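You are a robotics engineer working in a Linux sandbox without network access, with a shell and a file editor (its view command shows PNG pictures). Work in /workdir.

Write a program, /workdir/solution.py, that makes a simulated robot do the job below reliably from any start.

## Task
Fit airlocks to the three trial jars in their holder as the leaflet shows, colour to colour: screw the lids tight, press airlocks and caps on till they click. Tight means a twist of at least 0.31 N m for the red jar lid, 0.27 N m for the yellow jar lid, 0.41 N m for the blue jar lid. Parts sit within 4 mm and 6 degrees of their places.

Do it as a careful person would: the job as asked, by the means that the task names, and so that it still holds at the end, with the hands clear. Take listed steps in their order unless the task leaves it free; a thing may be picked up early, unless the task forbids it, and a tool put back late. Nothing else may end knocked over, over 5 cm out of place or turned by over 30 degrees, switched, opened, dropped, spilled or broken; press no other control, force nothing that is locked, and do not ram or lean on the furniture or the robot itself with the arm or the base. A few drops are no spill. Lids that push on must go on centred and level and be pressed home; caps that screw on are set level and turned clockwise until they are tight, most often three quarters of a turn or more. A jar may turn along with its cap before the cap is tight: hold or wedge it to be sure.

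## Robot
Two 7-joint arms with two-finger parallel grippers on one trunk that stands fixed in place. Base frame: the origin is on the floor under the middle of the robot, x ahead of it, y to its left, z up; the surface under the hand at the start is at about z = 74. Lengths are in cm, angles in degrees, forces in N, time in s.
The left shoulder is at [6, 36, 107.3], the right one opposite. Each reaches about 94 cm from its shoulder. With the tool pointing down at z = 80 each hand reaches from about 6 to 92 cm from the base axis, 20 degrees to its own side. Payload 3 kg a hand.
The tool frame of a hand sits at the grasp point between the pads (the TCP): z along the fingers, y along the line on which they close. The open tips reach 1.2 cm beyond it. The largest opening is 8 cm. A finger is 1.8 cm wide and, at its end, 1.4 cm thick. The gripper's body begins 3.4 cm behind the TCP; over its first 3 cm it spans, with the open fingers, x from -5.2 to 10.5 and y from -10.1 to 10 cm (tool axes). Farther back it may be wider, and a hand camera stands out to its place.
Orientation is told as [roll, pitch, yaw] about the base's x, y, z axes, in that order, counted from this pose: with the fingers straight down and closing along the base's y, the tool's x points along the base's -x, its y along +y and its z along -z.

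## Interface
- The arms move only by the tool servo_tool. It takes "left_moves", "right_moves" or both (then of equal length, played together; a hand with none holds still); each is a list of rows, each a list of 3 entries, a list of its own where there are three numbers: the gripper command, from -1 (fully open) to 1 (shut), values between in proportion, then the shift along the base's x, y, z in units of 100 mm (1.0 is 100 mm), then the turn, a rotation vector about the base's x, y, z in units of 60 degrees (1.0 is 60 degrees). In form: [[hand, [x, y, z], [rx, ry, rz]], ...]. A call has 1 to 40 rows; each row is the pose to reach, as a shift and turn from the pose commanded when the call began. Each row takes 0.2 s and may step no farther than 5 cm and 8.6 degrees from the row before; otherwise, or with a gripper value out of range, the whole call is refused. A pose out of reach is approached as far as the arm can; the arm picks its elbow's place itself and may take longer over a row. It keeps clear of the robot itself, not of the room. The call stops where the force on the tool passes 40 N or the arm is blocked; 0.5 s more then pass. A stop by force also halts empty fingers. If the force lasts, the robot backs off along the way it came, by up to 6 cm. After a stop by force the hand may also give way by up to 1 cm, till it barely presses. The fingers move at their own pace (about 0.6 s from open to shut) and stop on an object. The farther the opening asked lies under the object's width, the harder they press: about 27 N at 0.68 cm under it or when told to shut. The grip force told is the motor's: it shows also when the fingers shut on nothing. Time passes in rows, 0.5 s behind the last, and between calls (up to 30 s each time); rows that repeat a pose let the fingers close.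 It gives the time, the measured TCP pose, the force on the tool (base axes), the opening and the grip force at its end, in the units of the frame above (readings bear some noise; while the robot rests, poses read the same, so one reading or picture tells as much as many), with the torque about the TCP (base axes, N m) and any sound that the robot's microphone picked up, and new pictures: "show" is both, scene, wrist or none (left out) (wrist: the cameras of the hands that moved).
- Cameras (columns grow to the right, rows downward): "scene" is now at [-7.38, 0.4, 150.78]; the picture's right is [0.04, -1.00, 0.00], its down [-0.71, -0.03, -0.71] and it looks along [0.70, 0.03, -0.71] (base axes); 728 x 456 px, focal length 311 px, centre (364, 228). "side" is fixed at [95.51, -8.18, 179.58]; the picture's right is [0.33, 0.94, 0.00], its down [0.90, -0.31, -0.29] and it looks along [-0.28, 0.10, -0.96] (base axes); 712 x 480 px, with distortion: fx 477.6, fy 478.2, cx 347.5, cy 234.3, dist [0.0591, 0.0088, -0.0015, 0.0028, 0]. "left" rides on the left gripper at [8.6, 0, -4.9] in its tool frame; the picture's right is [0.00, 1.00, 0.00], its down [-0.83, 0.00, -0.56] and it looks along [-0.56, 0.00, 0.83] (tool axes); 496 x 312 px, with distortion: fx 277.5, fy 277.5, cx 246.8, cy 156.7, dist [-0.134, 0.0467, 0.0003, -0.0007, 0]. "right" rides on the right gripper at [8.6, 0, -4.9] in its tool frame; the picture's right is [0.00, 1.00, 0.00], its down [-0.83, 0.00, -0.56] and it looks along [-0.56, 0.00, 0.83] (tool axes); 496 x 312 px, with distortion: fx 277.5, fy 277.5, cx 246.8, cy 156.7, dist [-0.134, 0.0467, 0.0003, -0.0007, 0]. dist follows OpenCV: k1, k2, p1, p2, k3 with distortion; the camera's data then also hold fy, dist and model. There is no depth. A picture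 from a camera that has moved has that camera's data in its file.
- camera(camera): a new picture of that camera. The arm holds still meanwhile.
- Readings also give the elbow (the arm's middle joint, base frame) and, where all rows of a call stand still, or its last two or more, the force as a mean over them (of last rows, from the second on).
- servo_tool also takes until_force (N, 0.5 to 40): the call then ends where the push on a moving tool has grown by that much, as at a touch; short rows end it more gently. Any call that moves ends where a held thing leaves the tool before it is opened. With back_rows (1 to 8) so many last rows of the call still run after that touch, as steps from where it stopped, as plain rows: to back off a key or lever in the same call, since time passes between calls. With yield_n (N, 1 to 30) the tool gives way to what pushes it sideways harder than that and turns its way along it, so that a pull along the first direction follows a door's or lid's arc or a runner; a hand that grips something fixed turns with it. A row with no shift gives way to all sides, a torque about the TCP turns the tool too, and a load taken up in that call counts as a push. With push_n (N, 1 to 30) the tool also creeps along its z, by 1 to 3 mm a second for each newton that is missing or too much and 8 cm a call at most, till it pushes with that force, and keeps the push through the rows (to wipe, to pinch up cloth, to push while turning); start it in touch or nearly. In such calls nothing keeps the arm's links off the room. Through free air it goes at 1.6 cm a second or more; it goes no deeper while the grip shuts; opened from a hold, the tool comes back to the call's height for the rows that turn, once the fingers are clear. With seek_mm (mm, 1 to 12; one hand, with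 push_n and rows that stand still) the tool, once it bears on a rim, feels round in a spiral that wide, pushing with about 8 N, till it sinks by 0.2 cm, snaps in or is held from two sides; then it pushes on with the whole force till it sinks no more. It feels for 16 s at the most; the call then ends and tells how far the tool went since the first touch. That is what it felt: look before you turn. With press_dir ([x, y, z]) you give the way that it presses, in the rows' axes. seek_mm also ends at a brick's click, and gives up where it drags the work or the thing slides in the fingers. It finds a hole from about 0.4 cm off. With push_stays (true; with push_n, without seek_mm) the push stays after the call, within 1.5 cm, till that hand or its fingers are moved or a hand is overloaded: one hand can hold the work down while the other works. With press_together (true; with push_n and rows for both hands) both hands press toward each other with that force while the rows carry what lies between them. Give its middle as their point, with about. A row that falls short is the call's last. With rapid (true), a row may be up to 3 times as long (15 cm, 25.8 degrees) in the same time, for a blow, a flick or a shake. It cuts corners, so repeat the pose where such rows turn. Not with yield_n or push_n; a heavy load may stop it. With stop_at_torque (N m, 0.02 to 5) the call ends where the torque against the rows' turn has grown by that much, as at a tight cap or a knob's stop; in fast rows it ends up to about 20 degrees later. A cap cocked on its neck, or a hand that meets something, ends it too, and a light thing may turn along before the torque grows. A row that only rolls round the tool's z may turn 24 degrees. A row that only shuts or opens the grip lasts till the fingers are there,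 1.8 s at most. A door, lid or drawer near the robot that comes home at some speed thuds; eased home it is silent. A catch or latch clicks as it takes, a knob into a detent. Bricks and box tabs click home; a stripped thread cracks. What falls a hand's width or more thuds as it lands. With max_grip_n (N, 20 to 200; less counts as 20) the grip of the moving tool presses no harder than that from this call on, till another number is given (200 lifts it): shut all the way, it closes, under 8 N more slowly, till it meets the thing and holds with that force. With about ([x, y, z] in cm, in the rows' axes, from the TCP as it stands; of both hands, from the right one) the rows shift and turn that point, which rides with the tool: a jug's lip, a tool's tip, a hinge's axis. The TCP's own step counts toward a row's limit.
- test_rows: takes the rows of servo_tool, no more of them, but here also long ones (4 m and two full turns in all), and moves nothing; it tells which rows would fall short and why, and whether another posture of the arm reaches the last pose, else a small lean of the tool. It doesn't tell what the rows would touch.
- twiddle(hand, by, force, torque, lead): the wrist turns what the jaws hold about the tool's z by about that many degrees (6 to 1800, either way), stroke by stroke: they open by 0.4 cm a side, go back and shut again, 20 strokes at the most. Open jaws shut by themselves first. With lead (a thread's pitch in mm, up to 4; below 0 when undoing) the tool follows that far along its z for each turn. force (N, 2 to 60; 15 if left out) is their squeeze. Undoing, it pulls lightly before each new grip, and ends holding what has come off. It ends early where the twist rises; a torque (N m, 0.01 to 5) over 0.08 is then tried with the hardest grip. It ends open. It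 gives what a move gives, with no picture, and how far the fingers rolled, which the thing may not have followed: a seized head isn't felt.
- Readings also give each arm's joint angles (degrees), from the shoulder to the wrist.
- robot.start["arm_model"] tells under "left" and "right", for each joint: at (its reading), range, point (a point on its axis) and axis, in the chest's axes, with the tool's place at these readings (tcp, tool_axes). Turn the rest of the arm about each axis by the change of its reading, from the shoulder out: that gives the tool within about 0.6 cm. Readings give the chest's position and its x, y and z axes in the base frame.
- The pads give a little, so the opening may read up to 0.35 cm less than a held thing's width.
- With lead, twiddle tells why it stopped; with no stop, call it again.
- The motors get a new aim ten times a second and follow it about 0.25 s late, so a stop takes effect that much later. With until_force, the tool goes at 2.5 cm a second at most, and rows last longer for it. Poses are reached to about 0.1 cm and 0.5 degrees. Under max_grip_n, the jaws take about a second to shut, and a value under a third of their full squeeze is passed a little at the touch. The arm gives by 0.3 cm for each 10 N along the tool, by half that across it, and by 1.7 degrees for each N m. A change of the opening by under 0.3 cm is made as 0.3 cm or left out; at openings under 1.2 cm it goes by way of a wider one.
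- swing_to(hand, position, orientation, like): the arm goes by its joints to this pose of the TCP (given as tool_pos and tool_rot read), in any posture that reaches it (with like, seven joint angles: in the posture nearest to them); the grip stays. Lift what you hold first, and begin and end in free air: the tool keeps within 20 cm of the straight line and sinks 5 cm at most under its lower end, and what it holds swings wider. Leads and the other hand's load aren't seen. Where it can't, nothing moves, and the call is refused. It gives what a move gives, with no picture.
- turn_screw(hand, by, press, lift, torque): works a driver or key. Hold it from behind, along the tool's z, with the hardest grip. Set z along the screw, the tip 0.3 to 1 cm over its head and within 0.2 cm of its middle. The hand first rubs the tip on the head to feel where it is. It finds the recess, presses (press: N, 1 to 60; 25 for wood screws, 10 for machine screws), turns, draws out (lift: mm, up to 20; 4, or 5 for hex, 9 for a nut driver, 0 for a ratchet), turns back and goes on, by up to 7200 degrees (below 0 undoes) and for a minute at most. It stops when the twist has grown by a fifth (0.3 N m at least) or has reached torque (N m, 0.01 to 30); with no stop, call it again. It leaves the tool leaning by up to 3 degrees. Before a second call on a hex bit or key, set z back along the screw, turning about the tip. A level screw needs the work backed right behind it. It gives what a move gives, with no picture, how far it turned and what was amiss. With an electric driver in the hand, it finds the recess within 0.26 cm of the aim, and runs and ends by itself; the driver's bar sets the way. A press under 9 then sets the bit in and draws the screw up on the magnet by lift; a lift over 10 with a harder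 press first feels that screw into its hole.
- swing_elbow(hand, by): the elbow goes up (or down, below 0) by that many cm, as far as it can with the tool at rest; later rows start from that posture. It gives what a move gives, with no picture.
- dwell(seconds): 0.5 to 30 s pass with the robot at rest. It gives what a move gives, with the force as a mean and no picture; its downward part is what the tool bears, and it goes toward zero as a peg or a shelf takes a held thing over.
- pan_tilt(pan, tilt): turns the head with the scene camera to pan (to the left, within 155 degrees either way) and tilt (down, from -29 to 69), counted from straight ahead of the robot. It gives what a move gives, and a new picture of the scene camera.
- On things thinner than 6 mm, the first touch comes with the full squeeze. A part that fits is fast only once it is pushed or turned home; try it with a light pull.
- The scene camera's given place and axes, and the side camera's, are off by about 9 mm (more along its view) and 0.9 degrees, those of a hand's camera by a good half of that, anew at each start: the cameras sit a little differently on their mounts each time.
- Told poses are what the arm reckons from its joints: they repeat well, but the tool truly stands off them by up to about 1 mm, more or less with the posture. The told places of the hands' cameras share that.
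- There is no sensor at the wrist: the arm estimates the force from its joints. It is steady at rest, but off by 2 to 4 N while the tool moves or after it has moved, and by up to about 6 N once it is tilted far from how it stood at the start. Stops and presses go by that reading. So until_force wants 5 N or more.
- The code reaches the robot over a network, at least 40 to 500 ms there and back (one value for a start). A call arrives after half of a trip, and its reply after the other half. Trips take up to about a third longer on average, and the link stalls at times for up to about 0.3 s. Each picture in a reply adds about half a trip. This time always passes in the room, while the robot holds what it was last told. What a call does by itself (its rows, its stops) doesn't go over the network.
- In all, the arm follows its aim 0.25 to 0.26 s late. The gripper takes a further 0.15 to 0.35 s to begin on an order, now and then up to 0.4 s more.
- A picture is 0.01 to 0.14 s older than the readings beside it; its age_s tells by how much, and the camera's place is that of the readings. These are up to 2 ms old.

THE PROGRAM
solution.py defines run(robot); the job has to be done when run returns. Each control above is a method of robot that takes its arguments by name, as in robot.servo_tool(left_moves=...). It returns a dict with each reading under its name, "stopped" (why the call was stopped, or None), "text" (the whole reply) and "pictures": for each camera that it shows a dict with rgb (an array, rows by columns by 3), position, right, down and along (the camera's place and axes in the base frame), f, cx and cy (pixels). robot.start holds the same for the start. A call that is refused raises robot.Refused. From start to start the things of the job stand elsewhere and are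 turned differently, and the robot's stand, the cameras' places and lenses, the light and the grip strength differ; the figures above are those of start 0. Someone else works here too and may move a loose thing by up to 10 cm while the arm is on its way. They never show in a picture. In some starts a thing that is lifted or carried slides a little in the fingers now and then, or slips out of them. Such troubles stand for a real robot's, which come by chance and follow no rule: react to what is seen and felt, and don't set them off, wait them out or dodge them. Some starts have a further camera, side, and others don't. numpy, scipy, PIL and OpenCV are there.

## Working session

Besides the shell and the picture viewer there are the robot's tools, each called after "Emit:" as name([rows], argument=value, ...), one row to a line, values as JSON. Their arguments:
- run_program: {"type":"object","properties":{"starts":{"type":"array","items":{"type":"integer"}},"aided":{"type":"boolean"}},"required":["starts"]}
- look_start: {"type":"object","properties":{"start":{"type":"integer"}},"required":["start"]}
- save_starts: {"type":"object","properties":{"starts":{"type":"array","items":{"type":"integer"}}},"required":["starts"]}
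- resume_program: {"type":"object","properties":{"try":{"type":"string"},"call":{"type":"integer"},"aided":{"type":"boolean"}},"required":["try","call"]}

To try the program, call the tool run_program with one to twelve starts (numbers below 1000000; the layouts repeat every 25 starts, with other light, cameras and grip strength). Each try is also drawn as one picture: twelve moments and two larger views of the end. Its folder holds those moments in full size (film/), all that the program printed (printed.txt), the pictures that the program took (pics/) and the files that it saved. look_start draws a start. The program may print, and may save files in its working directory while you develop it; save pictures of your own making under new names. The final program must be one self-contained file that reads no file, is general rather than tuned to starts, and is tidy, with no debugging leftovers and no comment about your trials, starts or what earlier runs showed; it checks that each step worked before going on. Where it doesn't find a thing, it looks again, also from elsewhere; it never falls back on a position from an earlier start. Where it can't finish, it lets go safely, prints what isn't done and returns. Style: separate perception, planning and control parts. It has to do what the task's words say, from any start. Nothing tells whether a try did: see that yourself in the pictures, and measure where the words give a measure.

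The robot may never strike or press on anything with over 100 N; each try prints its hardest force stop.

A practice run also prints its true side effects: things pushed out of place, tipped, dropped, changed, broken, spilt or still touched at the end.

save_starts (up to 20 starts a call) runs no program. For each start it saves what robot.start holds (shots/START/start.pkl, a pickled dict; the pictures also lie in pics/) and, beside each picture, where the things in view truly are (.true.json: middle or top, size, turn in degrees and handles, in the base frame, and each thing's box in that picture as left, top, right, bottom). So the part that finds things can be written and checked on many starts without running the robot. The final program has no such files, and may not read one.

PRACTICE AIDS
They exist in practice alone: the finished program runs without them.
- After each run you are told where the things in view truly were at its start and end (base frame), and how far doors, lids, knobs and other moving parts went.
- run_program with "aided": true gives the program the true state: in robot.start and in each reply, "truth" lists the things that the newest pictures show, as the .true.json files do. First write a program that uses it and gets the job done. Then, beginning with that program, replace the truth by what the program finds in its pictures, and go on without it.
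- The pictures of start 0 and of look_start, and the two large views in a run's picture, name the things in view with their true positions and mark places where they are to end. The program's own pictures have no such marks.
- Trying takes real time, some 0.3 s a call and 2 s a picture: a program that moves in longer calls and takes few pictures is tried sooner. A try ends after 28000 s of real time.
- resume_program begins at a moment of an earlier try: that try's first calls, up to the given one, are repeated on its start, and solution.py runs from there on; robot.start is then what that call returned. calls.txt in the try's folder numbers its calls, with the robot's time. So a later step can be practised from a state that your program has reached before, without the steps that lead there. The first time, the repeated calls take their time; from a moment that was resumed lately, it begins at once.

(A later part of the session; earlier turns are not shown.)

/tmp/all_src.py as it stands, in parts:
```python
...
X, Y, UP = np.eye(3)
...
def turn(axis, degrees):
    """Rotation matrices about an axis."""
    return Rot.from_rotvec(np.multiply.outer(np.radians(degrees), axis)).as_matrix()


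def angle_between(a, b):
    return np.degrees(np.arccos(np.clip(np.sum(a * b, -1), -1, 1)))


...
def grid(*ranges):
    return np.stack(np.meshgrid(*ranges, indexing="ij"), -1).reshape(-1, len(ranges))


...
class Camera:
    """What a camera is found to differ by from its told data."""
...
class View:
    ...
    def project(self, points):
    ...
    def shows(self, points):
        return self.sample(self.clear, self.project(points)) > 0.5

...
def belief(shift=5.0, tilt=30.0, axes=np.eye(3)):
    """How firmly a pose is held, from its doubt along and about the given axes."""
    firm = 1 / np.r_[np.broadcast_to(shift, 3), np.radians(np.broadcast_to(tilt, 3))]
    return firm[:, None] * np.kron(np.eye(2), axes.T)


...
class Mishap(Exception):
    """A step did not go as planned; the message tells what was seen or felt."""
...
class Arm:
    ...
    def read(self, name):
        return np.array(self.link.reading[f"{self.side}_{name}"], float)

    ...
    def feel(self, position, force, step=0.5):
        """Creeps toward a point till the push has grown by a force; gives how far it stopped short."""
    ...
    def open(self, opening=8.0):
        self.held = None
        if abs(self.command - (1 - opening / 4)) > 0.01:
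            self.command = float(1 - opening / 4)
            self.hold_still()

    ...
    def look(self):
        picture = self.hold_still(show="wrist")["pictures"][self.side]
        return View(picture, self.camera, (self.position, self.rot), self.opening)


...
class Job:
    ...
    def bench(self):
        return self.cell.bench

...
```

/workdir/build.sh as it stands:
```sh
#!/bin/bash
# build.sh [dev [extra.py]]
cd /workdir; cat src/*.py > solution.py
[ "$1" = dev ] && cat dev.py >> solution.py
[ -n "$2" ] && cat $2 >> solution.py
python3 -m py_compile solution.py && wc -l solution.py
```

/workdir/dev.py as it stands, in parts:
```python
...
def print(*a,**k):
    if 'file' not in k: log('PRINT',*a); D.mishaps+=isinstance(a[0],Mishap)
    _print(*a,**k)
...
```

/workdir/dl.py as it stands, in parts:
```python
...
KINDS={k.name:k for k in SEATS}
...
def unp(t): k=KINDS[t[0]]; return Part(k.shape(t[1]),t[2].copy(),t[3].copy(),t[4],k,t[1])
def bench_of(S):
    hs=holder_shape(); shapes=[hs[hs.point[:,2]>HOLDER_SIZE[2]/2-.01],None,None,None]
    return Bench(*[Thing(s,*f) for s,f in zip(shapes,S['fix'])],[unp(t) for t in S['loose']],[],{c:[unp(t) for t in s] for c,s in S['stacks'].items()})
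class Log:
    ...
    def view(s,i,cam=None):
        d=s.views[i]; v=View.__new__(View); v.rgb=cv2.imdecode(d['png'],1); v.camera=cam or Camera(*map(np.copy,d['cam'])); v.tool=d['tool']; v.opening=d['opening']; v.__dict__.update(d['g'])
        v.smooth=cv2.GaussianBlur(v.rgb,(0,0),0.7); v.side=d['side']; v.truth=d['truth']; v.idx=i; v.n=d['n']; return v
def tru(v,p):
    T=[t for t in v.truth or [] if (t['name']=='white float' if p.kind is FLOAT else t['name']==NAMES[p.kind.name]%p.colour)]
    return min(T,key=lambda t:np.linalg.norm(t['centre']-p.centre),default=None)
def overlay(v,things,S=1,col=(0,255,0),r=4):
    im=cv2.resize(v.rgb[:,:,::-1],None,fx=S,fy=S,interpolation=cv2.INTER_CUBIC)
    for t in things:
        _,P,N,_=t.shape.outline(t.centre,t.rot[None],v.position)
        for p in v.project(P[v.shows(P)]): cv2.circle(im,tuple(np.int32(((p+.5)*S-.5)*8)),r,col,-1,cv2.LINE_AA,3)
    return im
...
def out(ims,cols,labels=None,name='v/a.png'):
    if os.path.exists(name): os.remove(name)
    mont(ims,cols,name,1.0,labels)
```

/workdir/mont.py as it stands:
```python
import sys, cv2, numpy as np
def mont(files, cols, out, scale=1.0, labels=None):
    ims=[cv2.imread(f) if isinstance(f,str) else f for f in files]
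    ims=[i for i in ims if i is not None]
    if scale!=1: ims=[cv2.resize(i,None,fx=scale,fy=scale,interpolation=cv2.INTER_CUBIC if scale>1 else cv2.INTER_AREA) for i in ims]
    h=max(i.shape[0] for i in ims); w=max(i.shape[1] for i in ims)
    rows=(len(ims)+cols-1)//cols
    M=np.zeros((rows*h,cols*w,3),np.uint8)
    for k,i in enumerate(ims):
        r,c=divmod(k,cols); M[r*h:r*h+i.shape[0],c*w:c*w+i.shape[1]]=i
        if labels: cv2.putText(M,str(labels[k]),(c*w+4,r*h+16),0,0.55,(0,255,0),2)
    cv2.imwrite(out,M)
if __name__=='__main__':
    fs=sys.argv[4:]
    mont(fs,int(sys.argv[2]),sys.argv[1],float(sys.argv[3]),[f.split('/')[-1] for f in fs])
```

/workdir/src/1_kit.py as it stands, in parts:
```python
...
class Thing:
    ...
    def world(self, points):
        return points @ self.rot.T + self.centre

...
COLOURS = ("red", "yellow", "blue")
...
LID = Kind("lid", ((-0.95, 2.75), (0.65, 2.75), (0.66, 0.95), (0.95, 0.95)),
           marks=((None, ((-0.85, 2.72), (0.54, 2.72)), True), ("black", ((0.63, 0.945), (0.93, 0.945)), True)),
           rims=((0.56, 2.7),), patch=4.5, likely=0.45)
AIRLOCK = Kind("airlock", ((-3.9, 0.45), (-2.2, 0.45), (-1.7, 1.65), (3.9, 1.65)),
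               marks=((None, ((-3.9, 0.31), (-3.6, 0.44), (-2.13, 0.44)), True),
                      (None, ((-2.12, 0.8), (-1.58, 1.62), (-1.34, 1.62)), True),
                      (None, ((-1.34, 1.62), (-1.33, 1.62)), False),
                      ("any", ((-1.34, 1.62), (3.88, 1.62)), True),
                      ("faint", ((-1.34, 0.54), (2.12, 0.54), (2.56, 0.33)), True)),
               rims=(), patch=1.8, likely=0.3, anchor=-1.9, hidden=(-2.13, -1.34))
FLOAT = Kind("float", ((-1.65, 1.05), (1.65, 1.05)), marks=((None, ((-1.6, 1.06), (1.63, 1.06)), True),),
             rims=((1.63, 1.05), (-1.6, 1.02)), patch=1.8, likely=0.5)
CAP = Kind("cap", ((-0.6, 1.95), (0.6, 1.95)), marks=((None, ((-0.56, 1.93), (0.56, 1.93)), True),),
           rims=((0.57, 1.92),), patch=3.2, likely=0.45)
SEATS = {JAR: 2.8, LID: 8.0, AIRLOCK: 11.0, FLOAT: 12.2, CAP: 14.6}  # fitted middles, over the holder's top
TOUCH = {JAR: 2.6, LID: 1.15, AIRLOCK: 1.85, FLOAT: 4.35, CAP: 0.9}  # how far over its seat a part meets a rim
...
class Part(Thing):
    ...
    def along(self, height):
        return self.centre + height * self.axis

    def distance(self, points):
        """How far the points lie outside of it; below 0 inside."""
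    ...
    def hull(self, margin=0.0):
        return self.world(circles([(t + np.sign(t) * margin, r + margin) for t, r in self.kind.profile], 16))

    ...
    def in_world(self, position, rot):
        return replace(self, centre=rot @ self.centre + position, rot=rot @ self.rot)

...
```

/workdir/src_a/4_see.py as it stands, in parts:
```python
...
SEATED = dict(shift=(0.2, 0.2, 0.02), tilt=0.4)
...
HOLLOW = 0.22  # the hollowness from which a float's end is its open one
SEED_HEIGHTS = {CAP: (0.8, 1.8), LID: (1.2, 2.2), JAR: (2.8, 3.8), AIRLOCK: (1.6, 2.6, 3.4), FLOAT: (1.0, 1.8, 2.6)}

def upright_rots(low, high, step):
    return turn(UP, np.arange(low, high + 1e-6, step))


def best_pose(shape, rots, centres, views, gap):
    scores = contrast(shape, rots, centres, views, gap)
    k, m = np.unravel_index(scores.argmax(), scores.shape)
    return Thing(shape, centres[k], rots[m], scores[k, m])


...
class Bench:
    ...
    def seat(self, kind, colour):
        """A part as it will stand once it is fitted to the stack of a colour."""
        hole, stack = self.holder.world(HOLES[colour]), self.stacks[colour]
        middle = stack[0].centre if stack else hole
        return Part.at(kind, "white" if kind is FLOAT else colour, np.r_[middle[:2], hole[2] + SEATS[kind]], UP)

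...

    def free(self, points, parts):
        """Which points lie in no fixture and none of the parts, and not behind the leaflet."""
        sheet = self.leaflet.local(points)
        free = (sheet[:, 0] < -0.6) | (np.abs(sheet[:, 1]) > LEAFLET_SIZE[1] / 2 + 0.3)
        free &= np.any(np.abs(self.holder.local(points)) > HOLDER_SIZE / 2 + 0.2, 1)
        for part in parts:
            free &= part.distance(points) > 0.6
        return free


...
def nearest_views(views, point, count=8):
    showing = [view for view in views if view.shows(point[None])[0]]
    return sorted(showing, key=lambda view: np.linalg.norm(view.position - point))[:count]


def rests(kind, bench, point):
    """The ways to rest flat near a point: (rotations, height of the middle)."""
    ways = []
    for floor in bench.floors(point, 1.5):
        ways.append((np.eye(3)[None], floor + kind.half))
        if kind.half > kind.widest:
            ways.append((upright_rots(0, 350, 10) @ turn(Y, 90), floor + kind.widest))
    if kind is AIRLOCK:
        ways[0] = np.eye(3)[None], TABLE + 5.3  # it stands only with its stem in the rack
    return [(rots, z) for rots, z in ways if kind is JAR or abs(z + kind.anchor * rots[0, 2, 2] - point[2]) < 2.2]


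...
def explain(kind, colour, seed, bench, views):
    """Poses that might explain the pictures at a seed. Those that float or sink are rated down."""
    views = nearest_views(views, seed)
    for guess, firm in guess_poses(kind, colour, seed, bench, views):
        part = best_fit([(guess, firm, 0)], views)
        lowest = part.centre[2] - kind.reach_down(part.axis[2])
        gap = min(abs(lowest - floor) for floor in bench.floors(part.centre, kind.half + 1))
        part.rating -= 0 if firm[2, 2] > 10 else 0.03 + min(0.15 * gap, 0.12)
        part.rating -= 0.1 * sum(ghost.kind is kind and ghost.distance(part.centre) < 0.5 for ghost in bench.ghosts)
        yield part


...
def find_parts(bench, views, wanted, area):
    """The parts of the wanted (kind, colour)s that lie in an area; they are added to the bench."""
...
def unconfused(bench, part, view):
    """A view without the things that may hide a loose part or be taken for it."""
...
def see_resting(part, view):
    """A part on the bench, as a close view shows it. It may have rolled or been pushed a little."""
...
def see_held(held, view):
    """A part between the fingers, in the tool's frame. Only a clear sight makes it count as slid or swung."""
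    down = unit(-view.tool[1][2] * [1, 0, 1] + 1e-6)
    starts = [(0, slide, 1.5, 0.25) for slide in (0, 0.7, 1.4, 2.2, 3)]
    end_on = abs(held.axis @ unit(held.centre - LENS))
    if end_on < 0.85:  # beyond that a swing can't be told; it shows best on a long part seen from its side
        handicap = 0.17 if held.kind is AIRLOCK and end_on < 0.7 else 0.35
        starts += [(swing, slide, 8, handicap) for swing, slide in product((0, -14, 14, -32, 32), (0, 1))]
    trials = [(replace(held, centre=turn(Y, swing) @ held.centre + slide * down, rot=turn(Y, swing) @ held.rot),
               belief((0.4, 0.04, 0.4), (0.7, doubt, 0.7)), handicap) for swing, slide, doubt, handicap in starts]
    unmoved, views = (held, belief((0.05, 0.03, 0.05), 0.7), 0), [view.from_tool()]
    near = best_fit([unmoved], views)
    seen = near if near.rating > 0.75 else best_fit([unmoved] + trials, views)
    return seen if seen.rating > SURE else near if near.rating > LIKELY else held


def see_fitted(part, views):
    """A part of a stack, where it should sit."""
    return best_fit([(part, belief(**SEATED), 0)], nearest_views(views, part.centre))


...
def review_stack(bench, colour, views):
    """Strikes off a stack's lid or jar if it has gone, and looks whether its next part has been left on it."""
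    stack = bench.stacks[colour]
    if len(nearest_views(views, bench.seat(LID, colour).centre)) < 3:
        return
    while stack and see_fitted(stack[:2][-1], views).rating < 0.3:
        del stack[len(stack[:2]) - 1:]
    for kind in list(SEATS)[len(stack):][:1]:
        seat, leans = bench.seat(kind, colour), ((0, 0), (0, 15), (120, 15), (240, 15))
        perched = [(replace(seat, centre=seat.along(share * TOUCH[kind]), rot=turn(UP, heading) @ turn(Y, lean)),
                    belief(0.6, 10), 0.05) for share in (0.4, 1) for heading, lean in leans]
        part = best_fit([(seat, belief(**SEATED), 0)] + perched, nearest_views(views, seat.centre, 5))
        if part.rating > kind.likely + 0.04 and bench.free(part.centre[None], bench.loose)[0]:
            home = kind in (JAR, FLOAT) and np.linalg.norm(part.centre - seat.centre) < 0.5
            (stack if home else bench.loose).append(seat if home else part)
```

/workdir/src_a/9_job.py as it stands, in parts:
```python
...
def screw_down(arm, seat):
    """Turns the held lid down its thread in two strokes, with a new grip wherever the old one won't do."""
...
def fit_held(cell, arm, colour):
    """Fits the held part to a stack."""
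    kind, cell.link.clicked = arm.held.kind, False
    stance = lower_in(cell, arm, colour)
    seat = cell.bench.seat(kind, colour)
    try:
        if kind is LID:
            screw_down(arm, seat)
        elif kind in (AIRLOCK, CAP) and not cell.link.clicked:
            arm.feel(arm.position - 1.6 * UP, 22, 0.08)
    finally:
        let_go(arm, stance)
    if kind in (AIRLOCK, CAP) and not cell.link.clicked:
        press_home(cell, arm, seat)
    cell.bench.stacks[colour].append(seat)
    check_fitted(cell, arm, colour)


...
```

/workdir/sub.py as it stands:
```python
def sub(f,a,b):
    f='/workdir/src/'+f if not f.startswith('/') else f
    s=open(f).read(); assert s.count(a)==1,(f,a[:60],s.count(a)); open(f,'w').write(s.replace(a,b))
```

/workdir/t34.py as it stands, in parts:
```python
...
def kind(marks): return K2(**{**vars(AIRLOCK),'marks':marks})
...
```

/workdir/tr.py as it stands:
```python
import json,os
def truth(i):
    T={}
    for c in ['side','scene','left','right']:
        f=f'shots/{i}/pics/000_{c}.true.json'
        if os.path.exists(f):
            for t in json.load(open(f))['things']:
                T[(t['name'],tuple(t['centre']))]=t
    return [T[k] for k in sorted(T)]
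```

```bash
cd /workdir && export OMP_NUM_THREADS=1 OPENBLAS_NUM_THREADS=1 && python3 - <<'E'
from sub import sub
sub('4_see.py','''        seat, leans = bench.seat(kind, colour), ((0, 0), (0, 15), (120, 15), (240, 15))
        perched = [(replace(seat, centre=seat.along(share * TOUCH[kind]), rot=turn(UP, heading) @ turn(Y, lean)),
                    belief(0.6, 10), 0.05) for share in (0.4, 1) for heading, lean in leans]
        part = best_fit([(seat, belief(**SEATED), 0)] + perched, nearest_views(views, seat.centre, 5))
''','''        seat, leans = bench.seat(kind, colour), ((0, 0), (0, 15), (120, 15), (240, 15))
        views, steps = nearest_views(views, seat.centre, 5), np.arange(-3, 3.1, 0.4)
        perched = [replace(seat, centre=seat.along(share * TOUCH[kind]), rot=turn(UP, heading) @ turn(Y, lean))
                   for share in (0.4, 1) for heading, lean in leans]
        if kind is AIRLOCK:  # it may also have toppled and lie on the lid
            lying = best_pose(seat.shape, LYING, seat.along(-0.7) + grid(steps, steps, [0]), views, 0.3)
            perched.append(replace(seat, centre=lying.centre, rot=lying.rot))
        part = best_fit([(seat, belief(**SEATED), 0)] + [(start, belief(0.6, 10), 0.05) for start in perched], views)
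''')
sub('4_see.py','''            ways.append((upright_rots(0, 350, 10) @ turn(Y, 90), floor + kind.widest))''','''            ways.append((LYING, floor + kind.widest))''')
sub('4_see.py','''SEED_HEIGHTS =''','''LYING = turn(UP, np.arange(0, 360, 10)) @ turn(Y, 90)
SEED_HEIGHTS =''')
sub('1_kit.py','patch=1.8, likely=0.3, anchor','patch=1.8, likely=0.36, anchor')
E
grep -h "fitted v[0-9]*+[1-9]" runs/02[1235]_*/dev.txt | wc -l
cat > t40.py <<'E'
from dl import *
import re
# replay review_stack calls
_bf=best_fit
def best_fit(tr,V):
    r=_bf(tr,V)
    if sys._getframe(1).f_code.co_name=='review_stack':
        T=[t for t in (tru(v,r) for v in V) if t]; t=T[-1] if T else None
        e=np.linalg.norm(r.centre-t['centre']) if t else 99
        if r.rating>r.kind.likely-.03 or e<4: print(run,a,n,r,f'r{r.rating:.2f} (thr {r.kind.likely+.04:.2f}) t{angle_between(r.axis,UP):.0f} e{e:.2f}',flush=True)
        G.append((r.kind.name,r.rating,e))
    return r
import dl; dl.best_fit=best_fit; G=[]
for d in sorted(glob.glob('runs/02[1235]_*')):
    run=d[5:]
    try: L=Log(run)
    except Exception: continue
    seen=set()
    for m in re.finditer(r'fitted v(\d+)\+([1-9]\d*) (\w+)',open(d+'/dev.txt').read()):
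        a,n,c=int(m[1]),int(m[2]),m[3]
        if (a,c) in seen: continue
        seen.add((a,c)); V=[L.view(i) for i in range(a,a+n+1)]
        S=[S for S in L.states if S['n']<=V[0].n]; B=bench_of(S[-1]); B.loose=[]
        review_stack(B,c,V)
for k in KINDS: print(k,np.sort([r for n,r,e in G if n==k and e>4])[-6:])
E
python3 t40.py
```

```text
107Traceback (most recent call last):
  File "/workdir/t40.py", line 24, in <module>
    review_stack(B,c,V)
    ~~~~~~~~~~~~^^^^^^^
  File "/tmp/all_src.py", line 937, in review_stack
    stack = bench.stacks[colour]
            ~~~~~~~~~~~~^^^^^^^^
KeyError: 'white'
```

```bash
cd /workdir && export OMP_NUM_THREADS=1 OPENBLAS_NUM_THREADS=1 && sed -i "s/if (a,c) in seen: continue/if (a,c) in seen or c=='white': continue/" t40.py && python3 t40.py
```

```text
021_start101 91 17 yellow cap r0.84 (thr 0.49) t0 e0.10
021_start101 134 17 yellow airlock r0.36 (thr 0.40) t4 e0.54
021_start101 182 17 yellow airlock r0.36 (thr 0.40) t3 e0.67
021_start115 36 17 blue lid r0.90 (thr 0.49) t0 e0.05
021_start115 56 17 blue lid r0.87 (thr 0.49) t0 e0.05
021_start115 79 17 red lid r0.88 (thr 0.49) t0 e0.06
021_start115 102 17 yellow lid r0.93 (thr 0.49) t0 e0.07
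021_start115 146 17 yellow lid r0.92 (thr 0.49) t0 e0.08
021_start115 166 17 yellow lid r0.94 (thr 0.49) t0 e0.05
021_start117 34 17 blue lid r0.91 (thr 0.49) t1 e0.13
021_start125 58 17 red airlock r0.51 (thr 0.40) t0 e0.01
021_start125 104 17 red airlock r0.52 (thr 0.40) t0 e0.04
021_start125 125 17 red airlock r0.52 (thr 0.40) t0 e0.05
021_start125 146 17 red airlock r0.50 (thr 0.40) t0 e0.05
021_start125 191 17 red airlock r0.50 (thr 0.40) t0 e0.02
023_start127 64 17 blue airlock r0.42 (thr 0.40) t15 e22.99
025_start145 49 3 red airlock r0.83 (thr 0.40) t91 e0.04
025_start145 53 17 red airlock r0.78 (thr 0.40) t91 e0.10
025_start145 108 17 red airlock r0.77 (thr 0.40) t91 e0.09
025_start145 143 17 red airlock r0.76 (thr 0.40) t91 e0.10
025_start145 168 17 red airlock r0.79 (thr 0.40) t91 e0.10
jar []
lid [0.23 0.23 0.23 0.24 0.24 0.25]
airlock [0.3  0.31 0.31 0.31 0.31 0.42]
float [0.43 0.43 0.43 0.44 0.44 0.45]
cap [0.28 0.28 0.29 0.3 ]
```

```bash
cd /workdir && export OMP_NUM_THREADS=1 OPENBLAS_NUM_THREADS=1 && python3 - <<'E'
from sub import sub
sub('4_see.py','''        part.rating -= 0.1 * sum(ghost.kind is kind and ghost.distance(part.centre) < 0.5 for ghost in bench.ghosts)
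''','''        part.rating -= bench.mistrust(part)
''')
sub('4_see.py','''    def free(self, points, parts):''','''    def mistrust(self, part):
        """How much a pose is rated down for lying where its like has been seen wrongly."""
        return 0.1 * sum(ghost.kind is part.kind and ghost.distance(part.centre) < 0.5 for ghost in self.ghosts)

    def free(self, points, parts):''')
sub('4_see.py','''        if part.rating > kind.likely + 0.04 and''','''        if part.rating - bench.mistrust(part) > kind.likely + 0.04 and''')
sub('4_see.py','product((0, -14, 14, -32, 32), (0, 1))','product((0, -14, 14, -32, 32, -52, 52), (0, 1))')
sub('9_job.py','''    seat = cell.bench.seat(kind, colour)
    try:
        if kind is LID:
            screw_down(arm, seat)
        elif kind in (AIRLOCK, CAP) and not cell.link.clicked:
            arm.feel(arm.position - 1.6 * UP, 22, 0.08)
    finally:
''','''    seat = cell.bench.seat(kind, colour)
    if kind in (AIRLOCK, CAP) and not cell.link.clicked:
        arm.feel(arm.position - 1.6 * UP, 22, 0.08)
        if not cell.link.clicked and not see_fitted(seat, [arm.look()]).seen:
            raise Mishap(f"the {seat} sits askew")
    try:
        if kind is LID:
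            screw_down(arm, seat)
    finally:
''')
E
cat > t41.py <<'E'
from dl import *
# all held/rest fits, all kinds: old logged vs new
R={}
for d in sorted(glob.glob('runs/02[35]_*')):
    L=Log(d[5:])
    for tag,a,b,i in L.recs:
        v=L.view(i); p=unp(a); old=unp(b); sh=1
        S=[S for S in L.states if S['n']<=v.n]; B=bench_of(S[-1] if S else L.states[0])
        if tag=='rest':
            B.loose=[q for q in B.loose if not(q.kind is p.kind and np.linalg.norm(q.centre-p.centre)<2)]
            w=unconfused(B,p,v); sh=w.shows(p.hull()).mean(); new=see_resting(p,w) if sh>=.35 else p
        elif tag=='held': new=see_held(p,v).in_world(*v.tool); old=old.in_world(*v.tool)
        else: continue
        t=tru(v,new)
        if not t: continue
        f=lambda a:min(a,180-a) if p.kind is FLOAT else a
        e=[(np.linalg.norm((q.centre-t['centre'])),abs(f(angle_between(q.axis,UP))-f(t['tilt'])),q.rating) for q in(old,new)]
        R.setdefault((tag,p.kind.name),[]).append((*e[0],*e[1]))
        if e[1][0]>e[0][0]+.12 or e[1][1]>e[0][1]+2 or new.rating<old.rating-.1: print(d[5:8]+d[-3:],tag,i,p,f'sh{sh:.2f} old r{old.rating:.2f} {e[0][0]:.2f} {e[0][1]:.0f} new r{new.rating:.2f} {e[1][0]:.2f} {e[1][1]:.0f}')
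for k,r in R.items(): print(k,len(r),np.percentile(r,50,axis=0),np.percentile(r,95,axis=0))
E
cat > t42.py <<'E'
from dl import *
import time
for d in sorted(glob.glob('runs/02[35]_*')):
    L=Log(d[5:]); B=bench_of(L.states[0]); old=B.loose; B.loose=[]
    C={s:Camera(*map(np.copy,c)) for s,c in L.states[0]['cams'].items()}
    V=[L.view(i,C[L.views[i]['side']]) for i in range(18)]; t0=time.time()
    area=B.holder.world(grid(np.arange(-34,38,0.6),np.arange(-66,66,0.6),[0]))[:,:2]
    F=find_parts(B,V,[(k,'white' if k is FLOAT else c) for k in SEATS for c in COLOURS],area)
    E=[(min([np.linalg.norm(p.centre-t['centre']) for t in (tru(v,p) for v in V) if t],default=99),str(p),round(p.rating,2)) for p in F]
    print(d[5:],len(F),f'{time.time()-t0:.0f}s',[(round(e,2),n,r) for e,n,r in E if e>.3],flush=True)
E
(python3 t42.py > /tmp/t42.txt & python3 t41.py; wait); cat /tmp/t42.txt
```

```text
023126 rest 72 yellow cap sh1.00 old r0.09 9.21 0 new r0.10 9.39 0
023127 rest 55 blue airlock sh1.00 old r0.66 0.08 3 new r0.68 0.23 0
023127 held 93 blue airlock sh1.00 old r0.63 0.03 2 new r0.53 0.04 2
023132 held 47 blue airlock sh1.00 old r0.67 0.13 1 new r0.53 0.10 1
025134 held 45 blue airlock sh1.00 old r0.58 0.19 1 new r0.43 0.17 1
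025139 rest 24 red jar sh1.00 old r0.24 5.78 0 new r0.19 6.52 0
025145 rest 128 red airlock sh1.00 old r0.18 47.89 0 new r0.16 48.71 0
025145 rest 133 red airlock sh1.00 old r0.06 47.62 90 new r0.13 48.32 90
025145 rest 163 red airlock sh1.00 old r0.29 55.62 52 new r0.38 55.93 52
025158 rest 74 blue cap sh1.00 old r0.88 0.10 0 new r0.47 0.08 0
('rest', 'float') 97 [0.09 0.   0.77 0.09 0.   0.78] [0.2  0.01 0.91 0.21 0.01 0.91]
('rest', 'jar') 67 [0.12 0.01 0.76 0.11 0.01 0.76] [0.24 0.02 0.86 0.23 0.02 0.85]
('held', 'jar') 65 [0.14 0.48 0.84 0.14 0.46 0.84] [0.22 0.81 0.9  0.23 0.8  0.9 ]
('rest', 'lid') 61 [0.08 0.01 0.92 0.08 0.01 0.92] [0.26 0.34 0.95 0.27 0.34 0.95]
('held', 'lid') 60 [0.09 0.36 0.83 0.09 0.34 0.83] [0.17 0.73 0.91 0.17 0.73 0.9 ]
('rest', 'airlock') 109 [0.11 0.   0.7  0.1  0.   0.78] [36.89 15.35  0.78 37.31  6.42  0.87]
('held', 'airlock') 93 [0.13 0.4  0.62 0.11 0.36 0.75] [0.22 1.65 0.74 0.2  1.59 0.84]
('held', 'float') 63 [0.1  0.44 0.71 0.1  0.44 0.71] [0.23 1.28 0.88 0.23 1.27 0.88]
('rest', 'cap') 77 [0.08 0.01 0.89 0.08 0.01 0.9 ] [0.17 0.01 0.93 0.17 0.01 0.93]
('held', 'cap') 74 [0.1  0.5  0.83 0.1  0.5  0.83] [0.18 0.86 0.89 0.18 0.86 0.89]
023_start126 15 10s []
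023_start127 15 13s []
023_start130 15 11s []
023_start132 15 12s []
023_start135 15 15s []
023_start137 15 12s []
023_start141 15 11s []
023_start149 15 12s []
023_start165 15 12s []
023_start175 15 16s []
025_start129 15 13s []
025_start131 15 11s []
025_start134 15 13s []
025_start138 15 12s []
025_start139 15 9s []
025_start142 14 13s []
025_start144 15 10s []
025_start145 15 17s []
025_start153 15 10s []
025_start158 15 11s []
```

```bash
cd /workdir && export OMP_NUM_THREADS=1 OPENBLAS_NUM_THREADS=1 && grep -m1 -A24 find_parts runs/025_start142/dev.txt | cut -c1-130 | grep -v "r0.[789]"; grep -B3 -A3 " rest v74" runs/025_start158/dev.txt | cut -c1-170; cat > t37.py <<'E'
from dl import *
ims=[];lab=[]
def crop(v,p,things,S=4,r=55):
    c=v.project(p.centre)*S; im=overlay(v,things,S,r=10); im=cv2.copyMakeBorder(im,400,400,400,400,0)
    x,y=np.int32(c)+400; return cv2.resize(im[y-r*S:y+r*S,x-r*S:x+r*S],(440,440))
for run,vi,r in (('025_start158',74,95),('025_start134',45,95),('023_start132',47,95)):
    L=Log(run)
    for tag,a,b,i in L.recs:
        if i==vi:
            v=L.view(i); p=unp(a); S=[S for S in L.states if S['n']<=v.n]; B=bench_of(S[-1])
            B.loose=[q for q in B.loose if not(q.kind is p.kind and np.linalg.norm(q.centre-p.centre)<2)]
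            w=unconfused(B,p,v); new=see_resting(p,w) if tag=='rest' else see_held(p,v).in_world(*v.tool); print(run,new.centre,tru(v,p)['centre'],new.rating)
            ims.append(crop(v,new,[new],r=r)); lab.append(run)
out(ims,4,lab)
E
python3 t37.py
```

```text
[40 76s w137] find_parts 15s v0..17 14/15 
      yellow airlock r0.64 at [ 68.14 -27.33  76.65] t90.0 ERR[-0.06 -0.03 -0.05] t90 
      red airlock r0.63 at [ 79.82 -25.53  75.65] t90.0 ERR[-0.08 -0.03  0.05] t90 
      blue airlock r0.54 at [ 79.84 -18.7   75.65] t90.0 ERR[0.04 0.   0.05] t90 
[42 100s w157]  hollow v18 end-1 0.63 std 0.24 d13
[67 173s w261]  way 0.0s free 3.0 n2
[88 231s w352]  way 0.0s free 3.0 n2
[96 256s w388] find_parts 1s v0..42 1/1 
[96 256s w391] PLAN 2.4s yellow jar -> yellow left cost 0.10 open 7.2 w5.6 off [0.  0.  2.8] slant 0 lean 0
[103 275s w415]   feel 10 short 0.08 [76.17 34.35 83.16] F [-0.6  0.3 -0.9] None
[104 277s w420]   shut 5.58/5.60 F28.6
[436 808s w1650]  fitted v73+0 white float r0.66 at [59.81 10.43 90.79] t0.0 ERR[ 0.01 -0.07 -0.01] t0 moved [ 0.09 -0.01 -0.  ]
[436 808s w1650]  base v73 red/4 r0.54 [59.74 10.44] moved [0.02 0.  ] ERR[ 0.04 -0.06]
[436 808s w1651] PLAN 0.2s blue cap -> blue left cost 0.06 open 5.5 w3.9 off [0.  0.  0.8] slant 0 lean 0
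[440 815s w1658]  rest v74 blue cap r0.88 at [ 59.41 -18.7   75.6 ] t0.0 ERR[ 0.01 -0.1   0.  ] t0 moved [ 3.42  3.66 -0.  ] 0
[440 815s w1658] PLAN 0.2s blue cap -> blue right cost 0.09 open 5.5 w3.9 off [0.  0.  0.8] slant 0 lean 0
[441 817s w1661]  way 0.1s free 3.0 n2
[447 829s w1676]  rest v75 blue cap r0.80 at [ 59.43 -18.46  75.6 ] t0.0 ERR[ 0.03  0.14 -0.  ] t0 moved [ 0.02  0.24 -0.  ] 0
025_start158 [ 59.44 -18.67  75.6 ] [59.4, -18.6, 75.6] 0.4651455225879641
025_start134 [ 59.98 -13.28  93.95] [59.9, -13.3, 93.8] 0.43175423365552396
023_start132 [59.96 -3.73 93.92] [59.9, -3.8, 93.9] 0.5275058600208135
```

View /workdir/v/a.png

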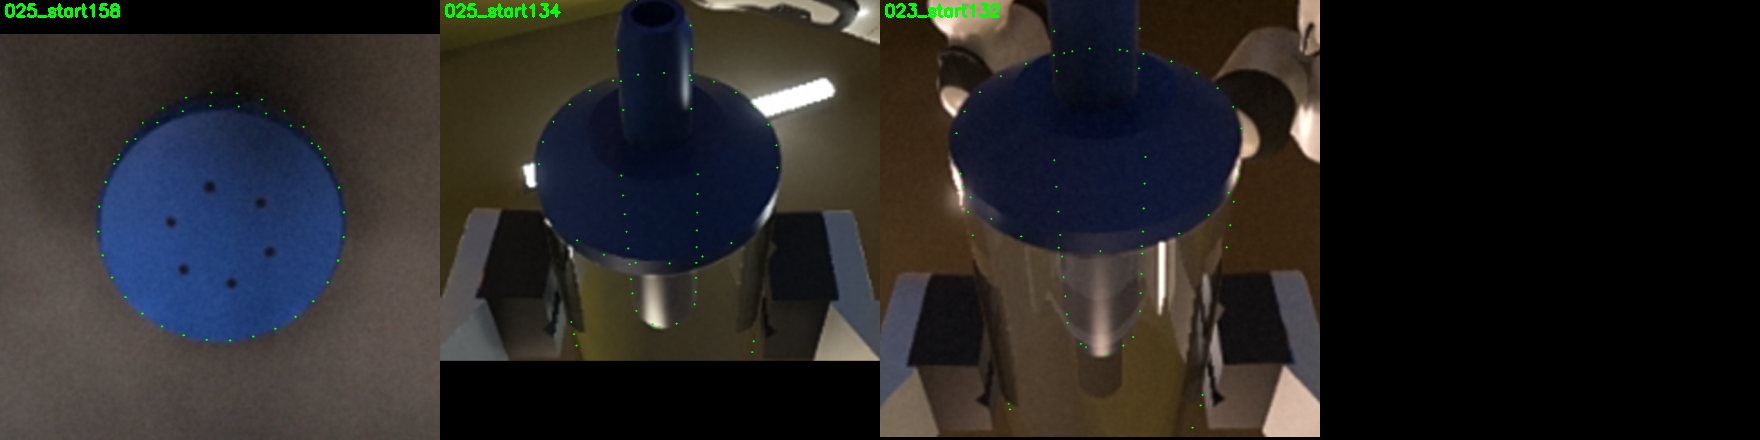

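```bash
cd /workdir && rm -rf src_a && ./build.sh dev && cp -r src src_026 && export OMP_NUM_THREADS=1 && timeout 500 python3 mock.py 1 20 2>&1 | tail -5
```

```text
2226 solution.py
20 1 23s plan 17s calls 293 STAGE cap(15,-14) 0.6
```

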